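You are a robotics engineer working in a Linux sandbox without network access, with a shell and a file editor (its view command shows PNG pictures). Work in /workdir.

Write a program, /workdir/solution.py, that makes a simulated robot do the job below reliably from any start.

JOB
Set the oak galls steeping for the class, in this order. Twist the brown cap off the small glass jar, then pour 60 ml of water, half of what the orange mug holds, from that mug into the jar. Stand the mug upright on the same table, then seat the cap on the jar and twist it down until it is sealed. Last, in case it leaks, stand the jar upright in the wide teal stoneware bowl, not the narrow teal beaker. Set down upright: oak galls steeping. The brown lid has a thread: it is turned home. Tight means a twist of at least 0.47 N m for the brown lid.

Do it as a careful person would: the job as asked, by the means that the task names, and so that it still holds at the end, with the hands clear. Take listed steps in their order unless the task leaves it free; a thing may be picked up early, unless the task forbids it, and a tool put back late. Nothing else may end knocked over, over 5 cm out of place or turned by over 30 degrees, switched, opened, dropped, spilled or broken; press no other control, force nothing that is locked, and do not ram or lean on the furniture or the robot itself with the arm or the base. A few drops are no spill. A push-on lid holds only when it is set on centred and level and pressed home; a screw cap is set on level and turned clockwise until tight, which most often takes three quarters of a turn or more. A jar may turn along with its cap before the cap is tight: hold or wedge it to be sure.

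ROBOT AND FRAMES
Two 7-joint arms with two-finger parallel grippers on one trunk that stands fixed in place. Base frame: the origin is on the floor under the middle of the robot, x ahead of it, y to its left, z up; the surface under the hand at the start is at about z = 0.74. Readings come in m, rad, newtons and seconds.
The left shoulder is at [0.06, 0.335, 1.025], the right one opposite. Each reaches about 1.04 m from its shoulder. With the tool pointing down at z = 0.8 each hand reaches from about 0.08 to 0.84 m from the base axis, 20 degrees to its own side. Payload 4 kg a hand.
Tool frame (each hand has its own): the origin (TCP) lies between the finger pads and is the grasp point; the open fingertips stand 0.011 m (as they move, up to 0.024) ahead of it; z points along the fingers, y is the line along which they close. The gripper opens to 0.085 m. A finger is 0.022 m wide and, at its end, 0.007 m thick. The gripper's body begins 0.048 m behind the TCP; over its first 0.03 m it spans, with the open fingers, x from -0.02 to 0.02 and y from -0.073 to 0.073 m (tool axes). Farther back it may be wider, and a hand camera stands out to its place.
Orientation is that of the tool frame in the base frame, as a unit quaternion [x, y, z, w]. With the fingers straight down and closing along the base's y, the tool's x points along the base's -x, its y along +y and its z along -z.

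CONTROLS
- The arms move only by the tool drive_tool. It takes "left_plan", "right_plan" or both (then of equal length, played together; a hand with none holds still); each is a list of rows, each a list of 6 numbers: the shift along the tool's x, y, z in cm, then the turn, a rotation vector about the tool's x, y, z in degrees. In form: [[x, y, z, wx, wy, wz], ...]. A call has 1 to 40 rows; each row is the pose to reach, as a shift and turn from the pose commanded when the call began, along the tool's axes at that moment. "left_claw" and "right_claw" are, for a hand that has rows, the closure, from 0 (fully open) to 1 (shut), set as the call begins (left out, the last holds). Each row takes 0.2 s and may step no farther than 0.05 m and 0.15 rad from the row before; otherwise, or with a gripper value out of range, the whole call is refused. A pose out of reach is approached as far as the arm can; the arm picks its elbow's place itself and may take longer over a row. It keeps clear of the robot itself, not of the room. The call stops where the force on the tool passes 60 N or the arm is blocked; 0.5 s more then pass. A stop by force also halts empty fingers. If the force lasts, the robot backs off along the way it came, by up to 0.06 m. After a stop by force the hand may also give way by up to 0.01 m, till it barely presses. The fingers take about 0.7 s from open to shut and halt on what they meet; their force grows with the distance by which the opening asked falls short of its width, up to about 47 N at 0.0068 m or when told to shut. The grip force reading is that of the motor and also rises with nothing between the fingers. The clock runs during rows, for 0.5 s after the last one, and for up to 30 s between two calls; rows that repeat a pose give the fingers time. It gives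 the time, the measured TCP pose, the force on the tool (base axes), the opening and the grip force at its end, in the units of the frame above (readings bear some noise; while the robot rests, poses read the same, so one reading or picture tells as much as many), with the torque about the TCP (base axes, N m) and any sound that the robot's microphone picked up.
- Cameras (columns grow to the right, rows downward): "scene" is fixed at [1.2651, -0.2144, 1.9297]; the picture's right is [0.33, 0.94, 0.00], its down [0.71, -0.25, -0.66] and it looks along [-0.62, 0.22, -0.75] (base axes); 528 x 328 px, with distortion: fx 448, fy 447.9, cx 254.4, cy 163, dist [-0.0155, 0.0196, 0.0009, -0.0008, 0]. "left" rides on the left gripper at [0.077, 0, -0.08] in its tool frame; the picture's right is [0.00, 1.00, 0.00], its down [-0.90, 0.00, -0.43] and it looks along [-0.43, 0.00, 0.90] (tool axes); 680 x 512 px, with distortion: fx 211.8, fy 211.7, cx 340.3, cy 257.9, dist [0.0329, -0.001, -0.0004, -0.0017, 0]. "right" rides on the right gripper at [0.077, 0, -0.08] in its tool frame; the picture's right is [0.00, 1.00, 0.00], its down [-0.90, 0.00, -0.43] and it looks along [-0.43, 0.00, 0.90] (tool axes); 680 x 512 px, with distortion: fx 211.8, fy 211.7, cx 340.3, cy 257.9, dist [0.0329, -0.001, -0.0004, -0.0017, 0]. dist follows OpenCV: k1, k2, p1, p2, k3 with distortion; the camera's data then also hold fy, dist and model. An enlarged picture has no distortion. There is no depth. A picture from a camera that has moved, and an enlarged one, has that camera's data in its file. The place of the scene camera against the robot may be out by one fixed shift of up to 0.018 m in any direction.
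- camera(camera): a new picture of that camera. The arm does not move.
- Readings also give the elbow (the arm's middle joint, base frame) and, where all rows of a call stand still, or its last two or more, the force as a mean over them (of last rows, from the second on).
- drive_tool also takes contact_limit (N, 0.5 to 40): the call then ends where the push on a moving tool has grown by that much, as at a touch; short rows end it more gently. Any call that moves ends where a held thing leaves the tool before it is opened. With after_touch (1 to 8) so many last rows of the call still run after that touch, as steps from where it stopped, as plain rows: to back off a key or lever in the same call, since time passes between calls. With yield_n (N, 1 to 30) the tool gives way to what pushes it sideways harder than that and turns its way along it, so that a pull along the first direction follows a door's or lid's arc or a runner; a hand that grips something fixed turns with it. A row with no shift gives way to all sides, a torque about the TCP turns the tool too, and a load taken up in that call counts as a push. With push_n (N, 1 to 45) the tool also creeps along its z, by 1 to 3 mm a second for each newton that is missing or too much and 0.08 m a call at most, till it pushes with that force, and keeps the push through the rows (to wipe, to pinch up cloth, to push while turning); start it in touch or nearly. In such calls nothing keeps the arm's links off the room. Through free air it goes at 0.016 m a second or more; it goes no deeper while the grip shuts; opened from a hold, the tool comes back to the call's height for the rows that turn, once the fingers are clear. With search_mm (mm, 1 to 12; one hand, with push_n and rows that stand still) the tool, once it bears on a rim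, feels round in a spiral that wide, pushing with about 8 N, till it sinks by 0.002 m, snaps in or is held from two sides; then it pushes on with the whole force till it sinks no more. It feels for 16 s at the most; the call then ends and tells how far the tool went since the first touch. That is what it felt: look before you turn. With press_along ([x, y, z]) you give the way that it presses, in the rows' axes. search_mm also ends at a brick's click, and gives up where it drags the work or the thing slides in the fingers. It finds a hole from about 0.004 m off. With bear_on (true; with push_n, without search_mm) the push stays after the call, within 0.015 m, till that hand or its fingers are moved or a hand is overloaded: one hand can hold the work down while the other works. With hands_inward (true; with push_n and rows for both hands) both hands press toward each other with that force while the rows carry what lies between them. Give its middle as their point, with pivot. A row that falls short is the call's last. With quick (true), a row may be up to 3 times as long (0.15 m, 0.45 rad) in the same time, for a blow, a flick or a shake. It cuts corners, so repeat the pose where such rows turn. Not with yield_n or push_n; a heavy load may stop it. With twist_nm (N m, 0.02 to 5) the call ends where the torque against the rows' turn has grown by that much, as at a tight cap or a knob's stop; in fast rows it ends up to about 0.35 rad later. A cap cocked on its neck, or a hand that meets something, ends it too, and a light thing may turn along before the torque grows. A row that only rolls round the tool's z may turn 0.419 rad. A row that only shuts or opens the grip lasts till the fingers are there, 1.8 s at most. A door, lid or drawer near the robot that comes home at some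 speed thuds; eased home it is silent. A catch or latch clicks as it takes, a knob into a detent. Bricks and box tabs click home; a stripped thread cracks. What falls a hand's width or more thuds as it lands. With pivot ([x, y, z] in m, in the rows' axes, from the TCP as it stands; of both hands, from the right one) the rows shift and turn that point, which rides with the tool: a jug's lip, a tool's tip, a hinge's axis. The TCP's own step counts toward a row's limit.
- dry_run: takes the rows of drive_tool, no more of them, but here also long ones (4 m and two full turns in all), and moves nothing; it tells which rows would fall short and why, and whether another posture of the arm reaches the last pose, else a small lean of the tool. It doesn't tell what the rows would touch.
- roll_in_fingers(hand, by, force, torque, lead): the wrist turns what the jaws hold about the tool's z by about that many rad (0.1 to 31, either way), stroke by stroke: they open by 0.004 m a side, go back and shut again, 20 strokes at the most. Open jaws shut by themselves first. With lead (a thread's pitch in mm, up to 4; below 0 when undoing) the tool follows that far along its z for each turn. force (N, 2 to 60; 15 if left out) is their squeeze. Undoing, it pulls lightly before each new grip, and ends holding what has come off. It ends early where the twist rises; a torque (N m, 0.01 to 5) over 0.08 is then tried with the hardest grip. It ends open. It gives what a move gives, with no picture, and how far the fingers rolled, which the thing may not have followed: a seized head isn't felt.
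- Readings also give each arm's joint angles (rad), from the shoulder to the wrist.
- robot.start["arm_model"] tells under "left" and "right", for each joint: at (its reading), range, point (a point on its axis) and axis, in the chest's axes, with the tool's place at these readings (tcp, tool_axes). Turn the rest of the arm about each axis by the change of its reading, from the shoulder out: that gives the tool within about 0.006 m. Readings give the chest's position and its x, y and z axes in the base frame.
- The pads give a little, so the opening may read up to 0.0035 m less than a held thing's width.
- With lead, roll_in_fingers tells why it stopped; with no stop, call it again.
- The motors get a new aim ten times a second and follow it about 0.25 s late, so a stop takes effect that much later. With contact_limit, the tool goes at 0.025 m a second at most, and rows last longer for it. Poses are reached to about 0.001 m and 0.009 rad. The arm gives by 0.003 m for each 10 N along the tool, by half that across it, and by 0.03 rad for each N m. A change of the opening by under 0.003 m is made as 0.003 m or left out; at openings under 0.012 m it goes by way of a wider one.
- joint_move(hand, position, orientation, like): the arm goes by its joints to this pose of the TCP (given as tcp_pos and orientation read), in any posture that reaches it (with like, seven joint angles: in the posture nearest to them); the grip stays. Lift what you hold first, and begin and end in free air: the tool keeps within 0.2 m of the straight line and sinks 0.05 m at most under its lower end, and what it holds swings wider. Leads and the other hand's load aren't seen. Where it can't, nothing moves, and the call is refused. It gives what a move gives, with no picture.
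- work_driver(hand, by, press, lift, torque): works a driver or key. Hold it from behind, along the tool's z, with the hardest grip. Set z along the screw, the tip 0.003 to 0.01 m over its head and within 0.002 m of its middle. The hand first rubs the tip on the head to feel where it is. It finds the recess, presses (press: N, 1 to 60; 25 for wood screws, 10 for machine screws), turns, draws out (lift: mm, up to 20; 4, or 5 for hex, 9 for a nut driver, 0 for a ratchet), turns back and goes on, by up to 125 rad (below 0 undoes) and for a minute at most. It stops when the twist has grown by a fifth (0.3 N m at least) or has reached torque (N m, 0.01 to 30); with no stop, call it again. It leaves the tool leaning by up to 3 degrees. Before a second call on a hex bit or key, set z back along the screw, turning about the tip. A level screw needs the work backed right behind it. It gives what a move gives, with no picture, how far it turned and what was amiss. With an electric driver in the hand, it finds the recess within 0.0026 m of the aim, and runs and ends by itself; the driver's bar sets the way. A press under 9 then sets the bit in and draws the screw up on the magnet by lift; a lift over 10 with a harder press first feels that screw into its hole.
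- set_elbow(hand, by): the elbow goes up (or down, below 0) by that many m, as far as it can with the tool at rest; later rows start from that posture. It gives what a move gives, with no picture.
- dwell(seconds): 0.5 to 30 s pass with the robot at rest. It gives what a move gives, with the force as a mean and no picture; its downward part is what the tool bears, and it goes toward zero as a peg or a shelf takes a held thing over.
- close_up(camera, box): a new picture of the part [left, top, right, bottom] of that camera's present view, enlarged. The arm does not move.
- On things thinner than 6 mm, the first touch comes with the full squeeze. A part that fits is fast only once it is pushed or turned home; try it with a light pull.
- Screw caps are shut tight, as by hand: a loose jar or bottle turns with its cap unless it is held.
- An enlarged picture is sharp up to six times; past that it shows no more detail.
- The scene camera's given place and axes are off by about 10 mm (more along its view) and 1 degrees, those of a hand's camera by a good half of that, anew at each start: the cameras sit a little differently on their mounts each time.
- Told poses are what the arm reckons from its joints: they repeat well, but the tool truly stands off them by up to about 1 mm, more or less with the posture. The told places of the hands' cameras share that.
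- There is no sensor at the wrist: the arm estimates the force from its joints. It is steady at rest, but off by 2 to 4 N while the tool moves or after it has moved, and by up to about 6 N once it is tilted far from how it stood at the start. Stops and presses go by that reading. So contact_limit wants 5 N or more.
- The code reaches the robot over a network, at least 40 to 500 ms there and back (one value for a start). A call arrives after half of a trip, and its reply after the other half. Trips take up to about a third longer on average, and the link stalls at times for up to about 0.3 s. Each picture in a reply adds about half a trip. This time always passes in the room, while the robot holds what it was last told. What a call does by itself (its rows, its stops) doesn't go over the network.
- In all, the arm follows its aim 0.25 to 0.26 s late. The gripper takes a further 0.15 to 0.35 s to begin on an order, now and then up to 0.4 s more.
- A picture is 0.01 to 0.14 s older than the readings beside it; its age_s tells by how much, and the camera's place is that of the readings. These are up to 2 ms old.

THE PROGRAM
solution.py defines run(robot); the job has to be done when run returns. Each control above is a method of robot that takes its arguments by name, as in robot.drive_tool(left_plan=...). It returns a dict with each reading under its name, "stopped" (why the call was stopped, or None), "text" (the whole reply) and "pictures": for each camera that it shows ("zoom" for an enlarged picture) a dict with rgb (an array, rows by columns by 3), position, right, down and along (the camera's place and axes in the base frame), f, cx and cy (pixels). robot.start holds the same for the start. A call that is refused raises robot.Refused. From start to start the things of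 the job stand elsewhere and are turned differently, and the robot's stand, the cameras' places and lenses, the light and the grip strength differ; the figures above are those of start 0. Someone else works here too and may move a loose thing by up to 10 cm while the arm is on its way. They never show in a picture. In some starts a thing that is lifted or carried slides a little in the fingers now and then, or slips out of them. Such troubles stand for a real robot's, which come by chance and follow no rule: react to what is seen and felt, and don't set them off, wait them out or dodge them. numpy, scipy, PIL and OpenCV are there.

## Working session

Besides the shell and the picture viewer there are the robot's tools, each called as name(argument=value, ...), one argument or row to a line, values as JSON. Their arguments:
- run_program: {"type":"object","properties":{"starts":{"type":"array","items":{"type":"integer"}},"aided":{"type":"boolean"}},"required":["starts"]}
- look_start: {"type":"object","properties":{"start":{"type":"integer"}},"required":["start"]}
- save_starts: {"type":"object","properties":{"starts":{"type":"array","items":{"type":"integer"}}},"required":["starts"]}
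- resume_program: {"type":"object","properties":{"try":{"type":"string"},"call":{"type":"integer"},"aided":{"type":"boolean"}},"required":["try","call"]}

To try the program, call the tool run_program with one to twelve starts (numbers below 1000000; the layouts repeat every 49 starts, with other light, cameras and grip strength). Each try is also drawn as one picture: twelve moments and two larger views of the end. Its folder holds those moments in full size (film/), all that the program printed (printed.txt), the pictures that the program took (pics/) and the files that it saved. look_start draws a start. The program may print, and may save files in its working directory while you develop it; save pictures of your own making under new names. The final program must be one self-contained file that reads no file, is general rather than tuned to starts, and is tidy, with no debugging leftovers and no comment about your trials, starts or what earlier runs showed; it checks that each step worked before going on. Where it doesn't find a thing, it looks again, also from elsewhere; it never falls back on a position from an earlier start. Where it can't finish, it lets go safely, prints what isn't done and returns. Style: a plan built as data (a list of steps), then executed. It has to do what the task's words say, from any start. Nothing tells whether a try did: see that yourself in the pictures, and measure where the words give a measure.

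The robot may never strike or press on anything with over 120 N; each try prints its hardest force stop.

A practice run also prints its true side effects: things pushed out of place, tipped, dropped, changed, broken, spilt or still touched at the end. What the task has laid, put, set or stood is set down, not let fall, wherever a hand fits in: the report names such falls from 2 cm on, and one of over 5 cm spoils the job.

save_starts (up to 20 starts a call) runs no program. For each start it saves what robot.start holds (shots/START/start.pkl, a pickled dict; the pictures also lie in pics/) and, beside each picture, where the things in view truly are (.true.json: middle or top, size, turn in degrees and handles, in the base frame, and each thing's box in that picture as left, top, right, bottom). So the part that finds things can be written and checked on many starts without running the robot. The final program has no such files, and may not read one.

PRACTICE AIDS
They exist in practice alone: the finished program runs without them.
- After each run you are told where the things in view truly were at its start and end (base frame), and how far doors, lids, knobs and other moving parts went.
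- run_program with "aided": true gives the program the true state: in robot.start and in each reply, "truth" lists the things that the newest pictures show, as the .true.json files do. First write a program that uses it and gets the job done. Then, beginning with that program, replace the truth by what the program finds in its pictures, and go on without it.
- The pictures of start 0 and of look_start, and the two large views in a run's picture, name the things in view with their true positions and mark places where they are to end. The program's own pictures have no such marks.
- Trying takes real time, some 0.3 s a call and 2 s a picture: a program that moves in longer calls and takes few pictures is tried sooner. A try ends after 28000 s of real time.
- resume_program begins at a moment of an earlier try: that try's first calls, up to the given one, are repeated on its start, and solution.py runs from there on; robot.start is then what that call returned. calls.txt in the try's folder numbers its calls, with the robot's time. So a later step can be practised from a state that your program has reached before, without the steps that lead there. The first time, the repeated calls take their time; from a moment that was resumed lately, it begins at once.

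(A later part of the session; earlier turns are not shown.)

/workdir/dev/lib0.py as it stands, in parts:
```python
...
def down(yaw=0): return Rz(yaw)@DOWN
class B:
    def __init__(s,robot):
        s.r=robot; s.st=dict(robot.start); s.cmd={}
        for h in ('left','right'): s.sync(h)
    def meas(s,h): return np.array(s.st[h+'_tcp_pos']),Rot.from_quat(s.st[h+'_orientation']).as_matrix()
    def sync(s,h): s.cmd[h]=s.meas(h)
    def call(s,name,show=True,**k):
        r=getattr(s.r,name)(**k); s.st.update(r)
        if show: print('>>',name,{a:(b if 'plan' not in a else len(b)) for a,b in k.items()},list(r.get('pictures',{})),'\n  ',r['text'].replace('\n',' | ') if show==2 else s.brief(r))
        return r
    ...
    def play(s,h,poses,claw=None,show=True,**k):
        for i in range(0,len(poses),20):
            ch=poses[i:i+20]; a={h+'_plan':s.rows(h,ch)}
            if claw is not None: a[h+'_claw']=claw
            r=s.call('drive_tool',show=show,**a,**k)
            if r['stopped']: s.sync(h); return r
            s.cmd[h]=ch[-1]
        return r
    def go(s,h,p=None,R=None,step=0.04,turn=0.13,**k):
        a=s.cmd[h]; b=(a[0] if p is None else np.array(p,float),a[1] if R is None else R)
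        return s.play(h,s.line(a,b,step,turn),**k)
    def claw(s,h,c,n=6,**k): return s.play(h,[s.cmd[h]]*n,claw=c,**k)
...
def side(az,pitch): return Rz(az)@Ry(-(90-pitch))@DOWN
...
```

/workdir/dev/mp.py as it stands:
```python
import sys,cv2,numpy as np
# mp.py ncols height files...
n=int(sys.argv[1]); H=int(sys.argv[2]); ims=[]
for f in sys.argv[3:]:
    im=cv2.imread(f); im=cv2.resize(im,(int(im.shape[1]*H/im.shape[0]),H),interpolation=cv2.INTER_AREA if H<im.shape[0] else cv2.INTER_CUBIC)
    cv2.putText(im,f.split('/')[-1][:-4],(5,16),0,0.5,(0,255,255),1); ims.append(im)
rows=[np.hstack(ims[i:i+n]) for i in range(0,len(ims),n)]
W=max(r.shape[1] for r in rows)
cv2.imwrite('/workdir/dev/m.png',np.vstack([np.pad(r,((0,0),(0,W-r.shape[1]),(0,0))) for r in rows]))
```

```bash
cd /workdir; sed -i "s/^class B:/LOG=open('log.txt','w')\ndef print(*a):\n    LOG.write(' '.join(str(x) for x in a)+'\\\\n'); LOG.flush()\nclass B:/" dev/lib0.py; cat > dev/e6.py <<'E'
def run(robot):
    b=B(robot)
    jar=np.array([0.389,-0.165,0]); S=np.array([0.39,-0.10,0]); ZC=0.8485
    def tr(n): return [t for t in b.st['truth'] if n in t['name']][0]
    def spin(h,p,y0,y1,z1=None,**k):
        n=int(np.ceil(abs(y1-y0)/k.pop('deg',15))); p0=b.cmd[h][0]
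        return b.play(h,[(p0+(np.array(p)-p0)*t,down(y0+(y1-y0)*t)) for t in np.arange(1,n+1)/n],**k)
    def m(h): return f"F{b.st[h+'_contact_force']} M{b.st[h+'_moment']} z{b.st[h+'_tcp_pos'][2]} w{b.st[h+'_grip_width']}"
    b.go('left',[0.38,0.25,1.05],down(0),show=0)
    spin('left',[0.38,0.25,1.05],0,270,show=0,deg=20)
    b.go('right',jar+[0,0,0.95],down(0),show=0)
    b.go('right',jar+[0,0,ZC],down(0),step=0.02,show=0)
    b.claw('right',1,show=0)
    b.go('right',jar+[0,0,ZC+0.012],down(0),step=0.005,show=0)
    b.go('right',S+[0,0,ZC+0.012],down(0),step=0.02,show=0)
    b.go('right',S+[0,0,ZC-0.004],down(0),step=0.005,contact_limit=6,show=0)
    b.claw('right',0.1,show=0)
    spin('right',S+[0,0,ZC],0,-90,show=0)
    b.claw('right',1,show=0); b.claw('right',0.1,show=0)
    b.go('right',S+[0,0,1.0],show=0)
    R=side(-90,30); ax=R[:,2]; G=S+[0,0,0.779]-0.008*ax
    b.go('left',G-0.05*ax+[0,0.0,0.12],R,show=0); print(b.st['left_joint angles'])
    b.go('left',G-0.05*ax,R,step=0.03,show=0); print(b.st['left_joint angles'])
    b.go('left',G,R,step=0.015,contact_limit=8)
    b.claw('left',1)
    b.go('right',S+[0,0,0.89],show=0)
    spin('right',S+[0,0,0.89],-90,-140,show=0)
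    b.go('right',S+[0,0,ZC],step=0.015,contact_limit=8)
    z=ZC
    for k in range(6):
        b.claw('right',1,n=4,show=0); print('grip',m('right'))
        if k==0: b.call('close_up',camera='scene',box=[150,100,260,200],show=0)
        for a in (-140,-90):
            z+=0.003*50/360
            spin('right',S+[0,0,z],a,a+50,show=0,deg=8); print(k,m('right'),m('left'),tr('lid')['centre'],tr('lid')['yaw'],tr('jar')['yaw'])
        r=b.go('right',S+[0,0,z+0.006],step=0.002,contact_limit=6,show=0); print('pull',m('right'),r['stopped'],tr('lid')['centre'],tr('jar')['centre'])
        if not r['stopped'] and b.st['right_contact_force'][2]>-4: break
        b.go('right',S+[0,0,z],show=0)
        b.claw('right',0.15,n=3,show=0)
        spin('right',S+[0,0,z],-40,-140,show=0,deg=20)
    b.go('right',S+[0,0,z+0.03],step=0.005,show=0); print('up',m('right'),tr('lid'),tr('jar'))
    b.call('camera',camera='right',show=0)
    C=np.array([0.30,-0.25,0])
    b.go('right',C+[0,0,z+0.03],step=0.02,show=0)
    b.go('right',C+[0,0,0.78],step=0.02,show=0)
    b.go('right',C+[0,0,0.755],step=0.004,contact_limit=6); print(tr('lid'))
    b.claw('right',0.1,show=0)
    b.go('right',C+[0,0,0.92],show=0); b.call('camera',camera='right',show=0)
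    b.claw('left',0,show=0)
    b.go('left',G-0.05*ax,R,step=0.015,show=0)
    b.call('camera',camera='left',show=0)
    b.go('left',G-0.05*ax+[0,0.0,0.12],R,show=0)
    b.go('left',[0.38,0.25,1.0],down(270),show=0)
    b.go('right',S+[0,0,0.95],down(-90),show=0); b.call('camera',camera='right',show=0)
    b.call('close_up',camera='right',box=[280,170,400,290],show=0)
    print(b.st['truth'])
E
cat dev/lib0.py dev/e6.py > solution.py
```

```text
(no output)
```

run_program(
  starts=[2],
  aided=true,
)

```text
start 2: the program ran to its end; ended at 92 s after 55 calls; force stops 0; side effects: none; picture: runs/009_start2/film.png
truly, at the start (base frame, m): oak gall jar middle [0.389, -0.165, 0.789], turned 134.0 degrees; mug middle [0.381, 0.256, 0.787], turned -63.0 degrees; stoneware bowl middle [0.468, -0.372, 0.786], turned -127.0 degrees; brown lid middle [0.389, -0.165, 0.834], turned 134.0 degrees; yarn ball middle [0.66, 0.192, 0.78], turned -120.0 degrees
truly, at the end (base frame, m): oak gall jar middle [0.392, -0.102, 0.789], turned 135.0 degrees; mug middle [0.381, 0.256, 0.787], turned -63.0 degrees; stoneware bowl middle [0.468, -0.372, 0.786], turned -127.0 degrees; brown lid middle [0.301, -0.248, 0.747], turned 73.0 degrees; yarn ball middle [0.325, 0.43, 0.78], turned -100.0 degrees; yarn ball middle [0.66, 0.192, 0.78], turned -120.0 degrees; yarn ball middle [0.727, 0.307, 0.78], turned 160.0 degrees; yarn ball middle [0.688, 0.437, 0.78], turned 180.0 degrees
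```

```bash
cd /workdir; cut -c1-330 runs/009*/log.txt; tail -3 runs/009*/calls.txt; cd runs/009*/pics;  python3 ../../../dev/mp.py 3 400 $(ls *.png | grep -v ^000)
```

```text
[1.025, 0.813, 1.033, 2.204, -1.763, 1.632, -0.541]
[0.916, 1.136, 0.843, 2.201, -1.983, 1.731, -0.298]
>> drive_tool {'left_plan': 4, 'contact_limit': 8} [] 
   l:[0.3903, -0.093, 0.7828] F[-2.5, 1.1, -2.0] M[0.0, -0.12, 0.53] w0.0851 g0.1 r:[0.3901, -0.0994, 0.9998] F[-1.0, -0.2, 0.0] M[0.01, -0.21, 0.01] w0.0771 g0.0 t32.6 stop=None
>> drive_tool {'left_plan': 6, 'left_claw': 1} [] 
   l:[0.3901, -0.0931, 0.7828] F[-2.7, 1.7, -1.9] M[-0.04, -0.11, 0.54] w0.0675 g46.9 r:[0.3901, -0.0994, 0.9998] F[-0.9, 0.0, 0.3] M[-0.02, -0.21, 0.02] w0.0771 g0.0 t35.0 stop=None
>> drive_tool {'right_plan': 3, 'contact_limit': 8} [] 
   l:[0.3901, -0.0931, 0.7828] F[-2.5, 1.6, -1.9] M[-0.03, -0.11, 0.55] w0.0675 g47.7 r:[0.3904, -0.0994, 0.8486] F[-1.2, 0.4, 0.3] M[-0.07, -0.09, 0.2] w0.0771 g0.0 t39.9 stop=None
grip F[1.7, -1.6, 1.8] M[-0.11, 0.01, 0.1] z0.849 w0.0592
0 F[-0.5, -1.1, 2.9] M[-0.14, -0.18, 0.02] z0.8495 w0.0592 F[-1.5, 2.5, 0.3] M[0.24, 0.04, 0.18] z0.7829 w0.0675 [0.391, -0.101, 0.835] -177.0 134.0
0 F[-2.1, -3.0, 3.8] M[0.02, -0.08, 0.05] z0.85 w0.0592 F[-1.3, 3.1, 0.3] M[0.12, 0.08, 0.24] z0.7829 w0.0675 [0.391, -0.1, 0.835] -127.0 134.0
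pull F[0.2, -0.8, -1.2] M[-0.18, 0.13, -0.02] z0.8512 w0.0592 stopped in row 4 (right hand): the force on the tool changed by as much as was asked; the commanded pose now lies on the row's line, as far along as the tool got [0.391, -0.101, 0.836] [0.391, -0.101, 0.79]
grip F[2.5, -1.2, 0.2] M[-0.27, 0.02, 0.05] z0.8503 w0.0595
1 F[1.6, -2.6, 2.0] M[0.1, 0.12, 0.05] z0.8509 w0.0595 F[-1.1, 0.2, -4.8] M[0.29, -0.17, 0.12] z0.7832 w0.0675 [0.391, -0.1, 0.836] -77.0 134.0
1 F[0.3, -0.3, 2.0] M[-0.37, 0.05, -0.06] z0.8512 w0.0595 F[-2.5, -1.0, -5.9] M[0.7, -0.54, 0.27] z0.7832 w0.0675 [0.391, -0.1, 0.837] -27.0 134.0
pull F[-1.4, -3.1, 1.8] M[0.2, -0.28, 0.06] z0.8548 w0.0595 stopped in row 4 (right hand): the force on the tool changed by as much as was asked; the commanded pose now lies on the row's line, as far along as the tool got [0.391, -0.101, 0.84] [0.392, -0.101, 0.793]
grip F[1.0, -1.8, 1.9] M[-0.01, -0.04, 0.02] z0.8509 w0.0595
2 F[2.5, -1.2, 2.9] M[-0.3, 0.34, 0.11] z0.8512 w0.0595 F[-3.7, 1.0, -7.6] M[0.27, -0.67, 0.32] z0.7851 w0.0672 [0.39, -0.1, 0.839] 23.0 134.0
2 F[1.6, -1.2, 2.8] M[-0.02, -0.02, -0.06] z0.8522 w0.0595 F[-2.7, 1.4, -7.3] M[0.05, -0.38, 0.28] z0.7854 w0.0672 [0.39, -0.1, 0.84] 73.0 134.0
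pull F[2.6, -1.3, -0.7] M[0.04, -0.02, 0.09] z0.8566 w0.0595 None [0.39, -0.1, 0.844] [0.391, -0.102, 0.794]
up F[-1.7, -0.2, 0.0] M[0.06, -0.19, 0.06] z0.8814 w0.0595 {'name': 'brown lid', 'centre': [0.39, -0.1, 0.869], 'size': [0.06, 0.059, 0.015], 'yaw': 73.0, 'tilt': 2, 'foot_top_z': [0.861, 0.878]} {'name': 'oak gall jar', 'centre': [0.391, -0.101, 0.793], 'size': [0.07, 0.07, 0.098], 'yaw': 134.0, 'tilt': 1, 'foot_top_z': [0.743,
>> drive_tool {'right_plan': 7, 'contact_limit': 6} [] 
   l:[0.3913, -0.0938, 0.786] F[0.4, -0.7, -2.9] M[0.32, -0.06, 0.09] w0.0672 g46.8 r:[0.3004, -0.2479, 0.7607] F[-0.7, 1.1, 0.8] M[-0.07, 0.0, 0.12] w0.0595 g47.5 t78.6 stop=stopped in row 7 (right hand): the force on the tool changed by as much as was asked; the commanded pose now lies on the row's line, as far along as the to
{'name': 'brown lid', 'centre': [0.301, -0.248, 0.748], 'size': [0.06, 0.059, 0.015], 'yaw': 73.0, 'tilt': 2, 'foot_top_z': [0.74, 0.757]}
[{'name': 'oak gall jar', 'centre': [0.392, -0.102, 0.789], 'size': [0.07, 0.07, 0.098], 'yaw': 135.0, 'tilt': 0, 'foot_top_z': [0.74, 0.838]}, {'name': 'mug', 'centre': [0.381, 0.256, 0.787], 'size': [0.116, 0.078, 0.095], 'yaw': -63.0, 'tilt': 0, 'foot_top_z': [0.74, 0.835], 'handles': [[0.406, 0.208, 0.795]]}, {'name': 'stone
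53 91.5 s drive_tool
54 91.6 s camera
55 91.7 s close_up
```

View /workdir/dev/m.png

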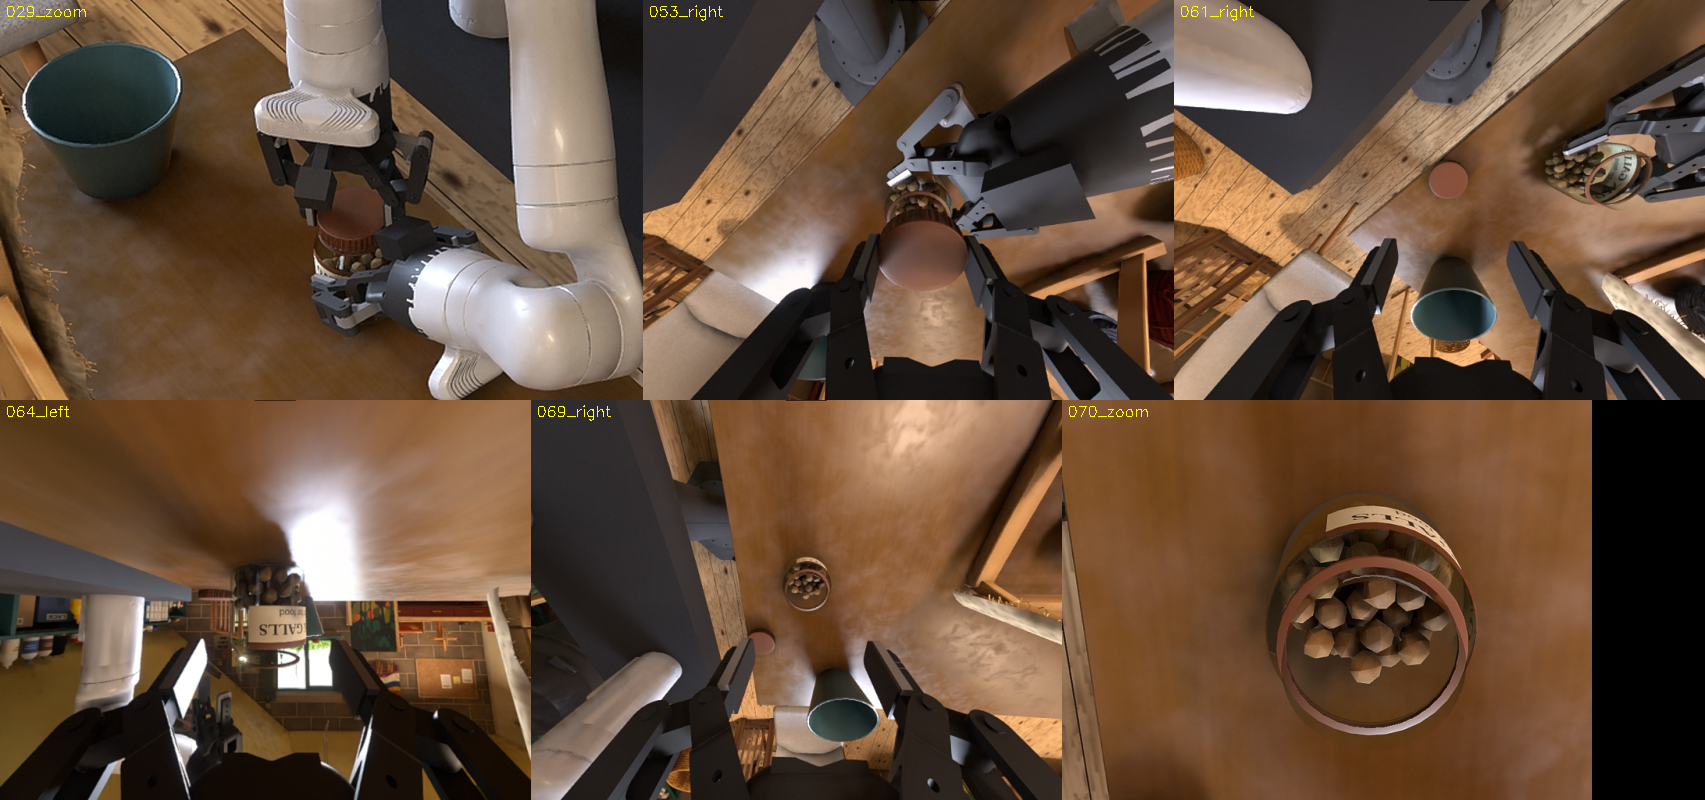

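```bash
cd /workdir; ls; ls dev runs; cat dev/lib0.py; cat dev/e6.py
```

```text
dev
pics
runs
shots
solution.py
start0
dev:
cam.py
e1.py
e2.py
e3.py
e4.py
e5.py
e6.py
g1.py
kin.py
lib0.py
lst.py
m.png
m1.png
mont.py
mp.py
r1.py
t1.py

runs:
004_start0
005_start0
006_start0
007_start10
007_start13
007_start14
007_start15
007_start18
007_start19
007_start2
007_start21
007_start25
007_start28
007_start6
007_start9
008_start10
008_start28
008_start6
009_start2
import numpy as np, cv2, json, pickle
from scipy.spatial.transform import Rotation as Rot
def Rz(a): return Rot.from_euler('z',a,degrees=True).as_matrix()
def Ry(a): return Rot.from_euler('y',a,degrees=True).as_matrix()
def Rx(a): return Rot.from_euler('x',a,degrees=True).as_matrix()
DOWN=np.diag([-1.,1,-1])
def down(yaw=0): return Rz(yaw)@DOWN
LOG=open('log.txt','w')
def print(*a):
    LOG.write(' '.join(str(x) for x in a)+'\n'); LOG.flush()
class B:
    def __init__(s,robot):
        s.r=robot; s.st=dict(robot.start); s.cmd={}
        for h in ('left','right'): s.sync(h)
    def meas(s,h): return np.array(s.st[h+'_tcp_pos']),Rot.from_quat(s.st[h+'_orientation']).as_matrix()
    def sync(s,h): s.cmd[h]=s.meas(h)
    def call(s,name,show=True,**k):
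        r=getattr(s.r,name)(**k); s.st.update(r)
        if show: print('>>',name,{a:(b if 'plan' not in a else len(b)) for a,b in k.items()},list(r.get('pictures',{})),'\n  ',r['text'].replace('\n',' | ') if show==2 else s.brief(r))
        return r
    def brief(s,r):
        return ' '.join(f"{h[0]}:{r.get(h+'_tcp_pos')} F{r.get(h+'_contact_force')} M{r.get(h+'_moment')} w{r.get(h+'_grip_width')} g{r.get(h+'_finger_force')}" for h in ('left','right'))+f" t{r.get('time')} stop={r.get('stopped')}"
    def rows(s,h,poses):
        p0,R0=s.cmd[h]
        return [list(map(float,np.r_[R0.T@(p-p0)*100,Rot.from_matrix(R0.T@R).as_rotvec(degrees=True)])) for p,R in poses]
    def line(s,a,b,step=0.04,turn=0.13):
        w=Rot.from_matrix(a[1].T@b[1]).as_rotvec()
        n=max(1,int(np.ceil(max(np.linalg.norm(b[0]-a[0])/step,np.linalg.norm(w)/turn))))
        return [(a[0]+(b[0]-a[0])*t,a[1]@Rot.from_rotvec(w*t).as_matrix()) for t in np.arange(1,n+1)/n]
    def play(s,h,poses,claw=None,show=True,**k):
        for i in range(0,len(poses),20):
            ch=poses[i:i+20]; a={h+'_plan':s.rows(h,ch)}
            if claw is not None: a[h+'_claw']=claw
            r=s.call('drive_tool',show=show,**a,**k)
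            if r['stopped']: s.sync(h); return r
            s.cmd[h]=ch[-1]
        return r
    def go(s,h,p=None,R=None,step=0.04,turn=0.13,**k):
        a=s.cmd[h]; b=(a[0] if p is None else np.array(p,float),a[1] if R is None else R)
        return s.play(h,s.line(a,b,step,turn),**k)
    def claw(s,h,c,n=6,**k): return s.play(h,[s.cmd[h]]*n,claw=c,**k)
    def truth(s):
        return {t['name']:t for t in s.st['truth']} if isinstance(s.st['truth'],list) else s.st['truth']
def side(az,pitch): return Rz(az)@Ry(-(90-pitch))@DOWN
def quat(R): return [float(a) for a in Rot.from_matrix(R).as_quat()]
def jm(b,h,p,R,like=None,**k):
    a=dict(hand=h,position=[float(x) for x in p],orientation=quat(R))
    if like is not None: a['like']=[float(x) for x in like]
    r=b.call('joint_move',**a,**k); b.cmd[h]=(np.array(p,float),R); print('   q',r[h+'_joint angles']); return r
def T(b,*names):
    print('   truth',[(t['name'],t['centre'],t['yaw'],t['tilt'],{k:v for k,v in t.items() if k not in('name','centre','yaw','tilt','size','foot_top_z','handles')}) for t in b.st['truth'] if any(n in t['name'] for n in names)])
def run(robot):
    b=B(robot)
    jar=np.array([0.389,-0.165,0]); S=np.array([0.39,-0.10,0]); ZC=0.8485
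    def tr(n): return [t for t in b.st['truth'] if n in t['name']][0]
    def spin(h,p,y0,y1,z1=None,**k):
        n=int(np.ceil(abs(y1-y0)/k.pop('deg',15))); p0=b.cmd[h][0]
        return b.play(h,[(p0+(np.array(p)-p0)*t,down(y0+(y1-y0)*t)) for t in np.arange(1,n+1)/n],**k)
    def m(h): return f"F{b.st[h+'_contact_force']} M{b.st[h+'_moment']} z{b.st[h+'_tcp_pos'][2]} w{b.st[h+'_grip_width']}"
    b.go('left',[0.38,0.25,1.05],down(0),show=0)
    spin('left',[0.38,0.25,1.05],0,270,show=0,deg=20)
    b.go('right',jar+[0,0,0.95],down(0),show=0)
    b.go('right',jar+[0,0,ZC],down(0),step=0.02,show=0)
    b.claw('right',1,show=0)
    b.go('right',jar+[0,0,ZC+0.012],down(0),step=0.005,show=0)
    b.go('right',S+[0,0,ZC+0.012],down(0),step=0.02,show=0)
    b.go('right',S+[0,0,ZC-0.004],down(0),step=0.005,contact_limit=6,show=0)
    b.claw('right',0.1,show=0)
    spin('right',S+[0,0,ZC],0,-90,show=0)
    b.claw('right',1,show=0); b.claw('right',0.1,show=0)
    b.go('right',S+[0,0,1.0],show=0)
    R=side(-90,30); ax=R[:,2]; G=S+[0,0,0.779]-0.008*ax
    b.go('left',G-0.05*ax+[0,0.0,0.12],R,show=0); print(b.st['left_joint angles'])
    b.go('left',G-0.05*ax,R,step=0.03,show=0); print(b.st['left_joint angles'])
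    b.go('left',G,R,step=0.015,contact_limit=8)
    b.claw('left',1)
    b.go('right',S+[0,0,0.89],show=0)
    spin('right',S+[0,0,0.89],-90,-140,show=0)
    b.go('right',S+[0,0,ZC],step=0.015,contact_limit=8)
    z=ZC
    for k in range(6):
        b.claw('right',1,n=4,show=0); print('grip',m('right'))
        if k==0: b.call('close_up',camera='scene',box=[150,100,260,200],show=0)
        for a in (-140,-90):
            z+=0.003*50/360
            spin('right',S+[0,0,z],a,a+50,show=0,deg=8); print(k,m('right'),m('left'),tr('lid')['centre'],tr('lid')['yaw'],tr('jar')['yaw'])
        r=b.go('right',S+[0,0,z+0.006],step=0.002,contact_limit=6,show=0); print('pull',m('right'),r['stopped'],tr('lid')['centre'],tr('jar')['centre'])
        if not r['stopped'] and b.st['right_contact_force'][2]>-4: break
        b.go('right',S+[0,0,z],show=0)
        b.claw('right',0.15,n=3,show=0)
        spin('right',S+[0,0,z],-40,-140,show=0,deg=20)
    b.go('right',S+[0,0,z+0.03],step=0.005,show=0); print('up',m('right'),tr('lid'),tr('jar'))
    b.call('camera',camera='right',show=0)
    C=np.array([0.30,-0.25,0])
    b.go('right',C+[0,0,z+0.03],step=0.02,show=0)
    b.go('right',C+[0,0,0.78],step=0.02,show=0)
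    b.go('right',C+[0,0,0.755],step=0.004,contact_limit=6); print(tr('lid'))
    b.claw('right',0.1,show=0)
    b.go('right',C+[0,0,0.92],show=0); b.call('camera',camera='right',show=0)
    b.claw('left',0,show=0)
    b.go('left',G-0.05*ax,R,step=0.015,show=0)
    b.call('camera',camera='left',show=0)
    b.go('left',G-0.05*ax+[0,0.0,0.12],R,show=0)
    b.go('left',[0.38,0.25,1.0],down(270),show=0)
    b.go('right',S+[0,0,0.95],down(-90),show=0); b.call('camera',camera='right',show=0)
    b.call('close_up',camera='right',box=[280,170,400,290],show=0)
    print(b.st['truth'])
```

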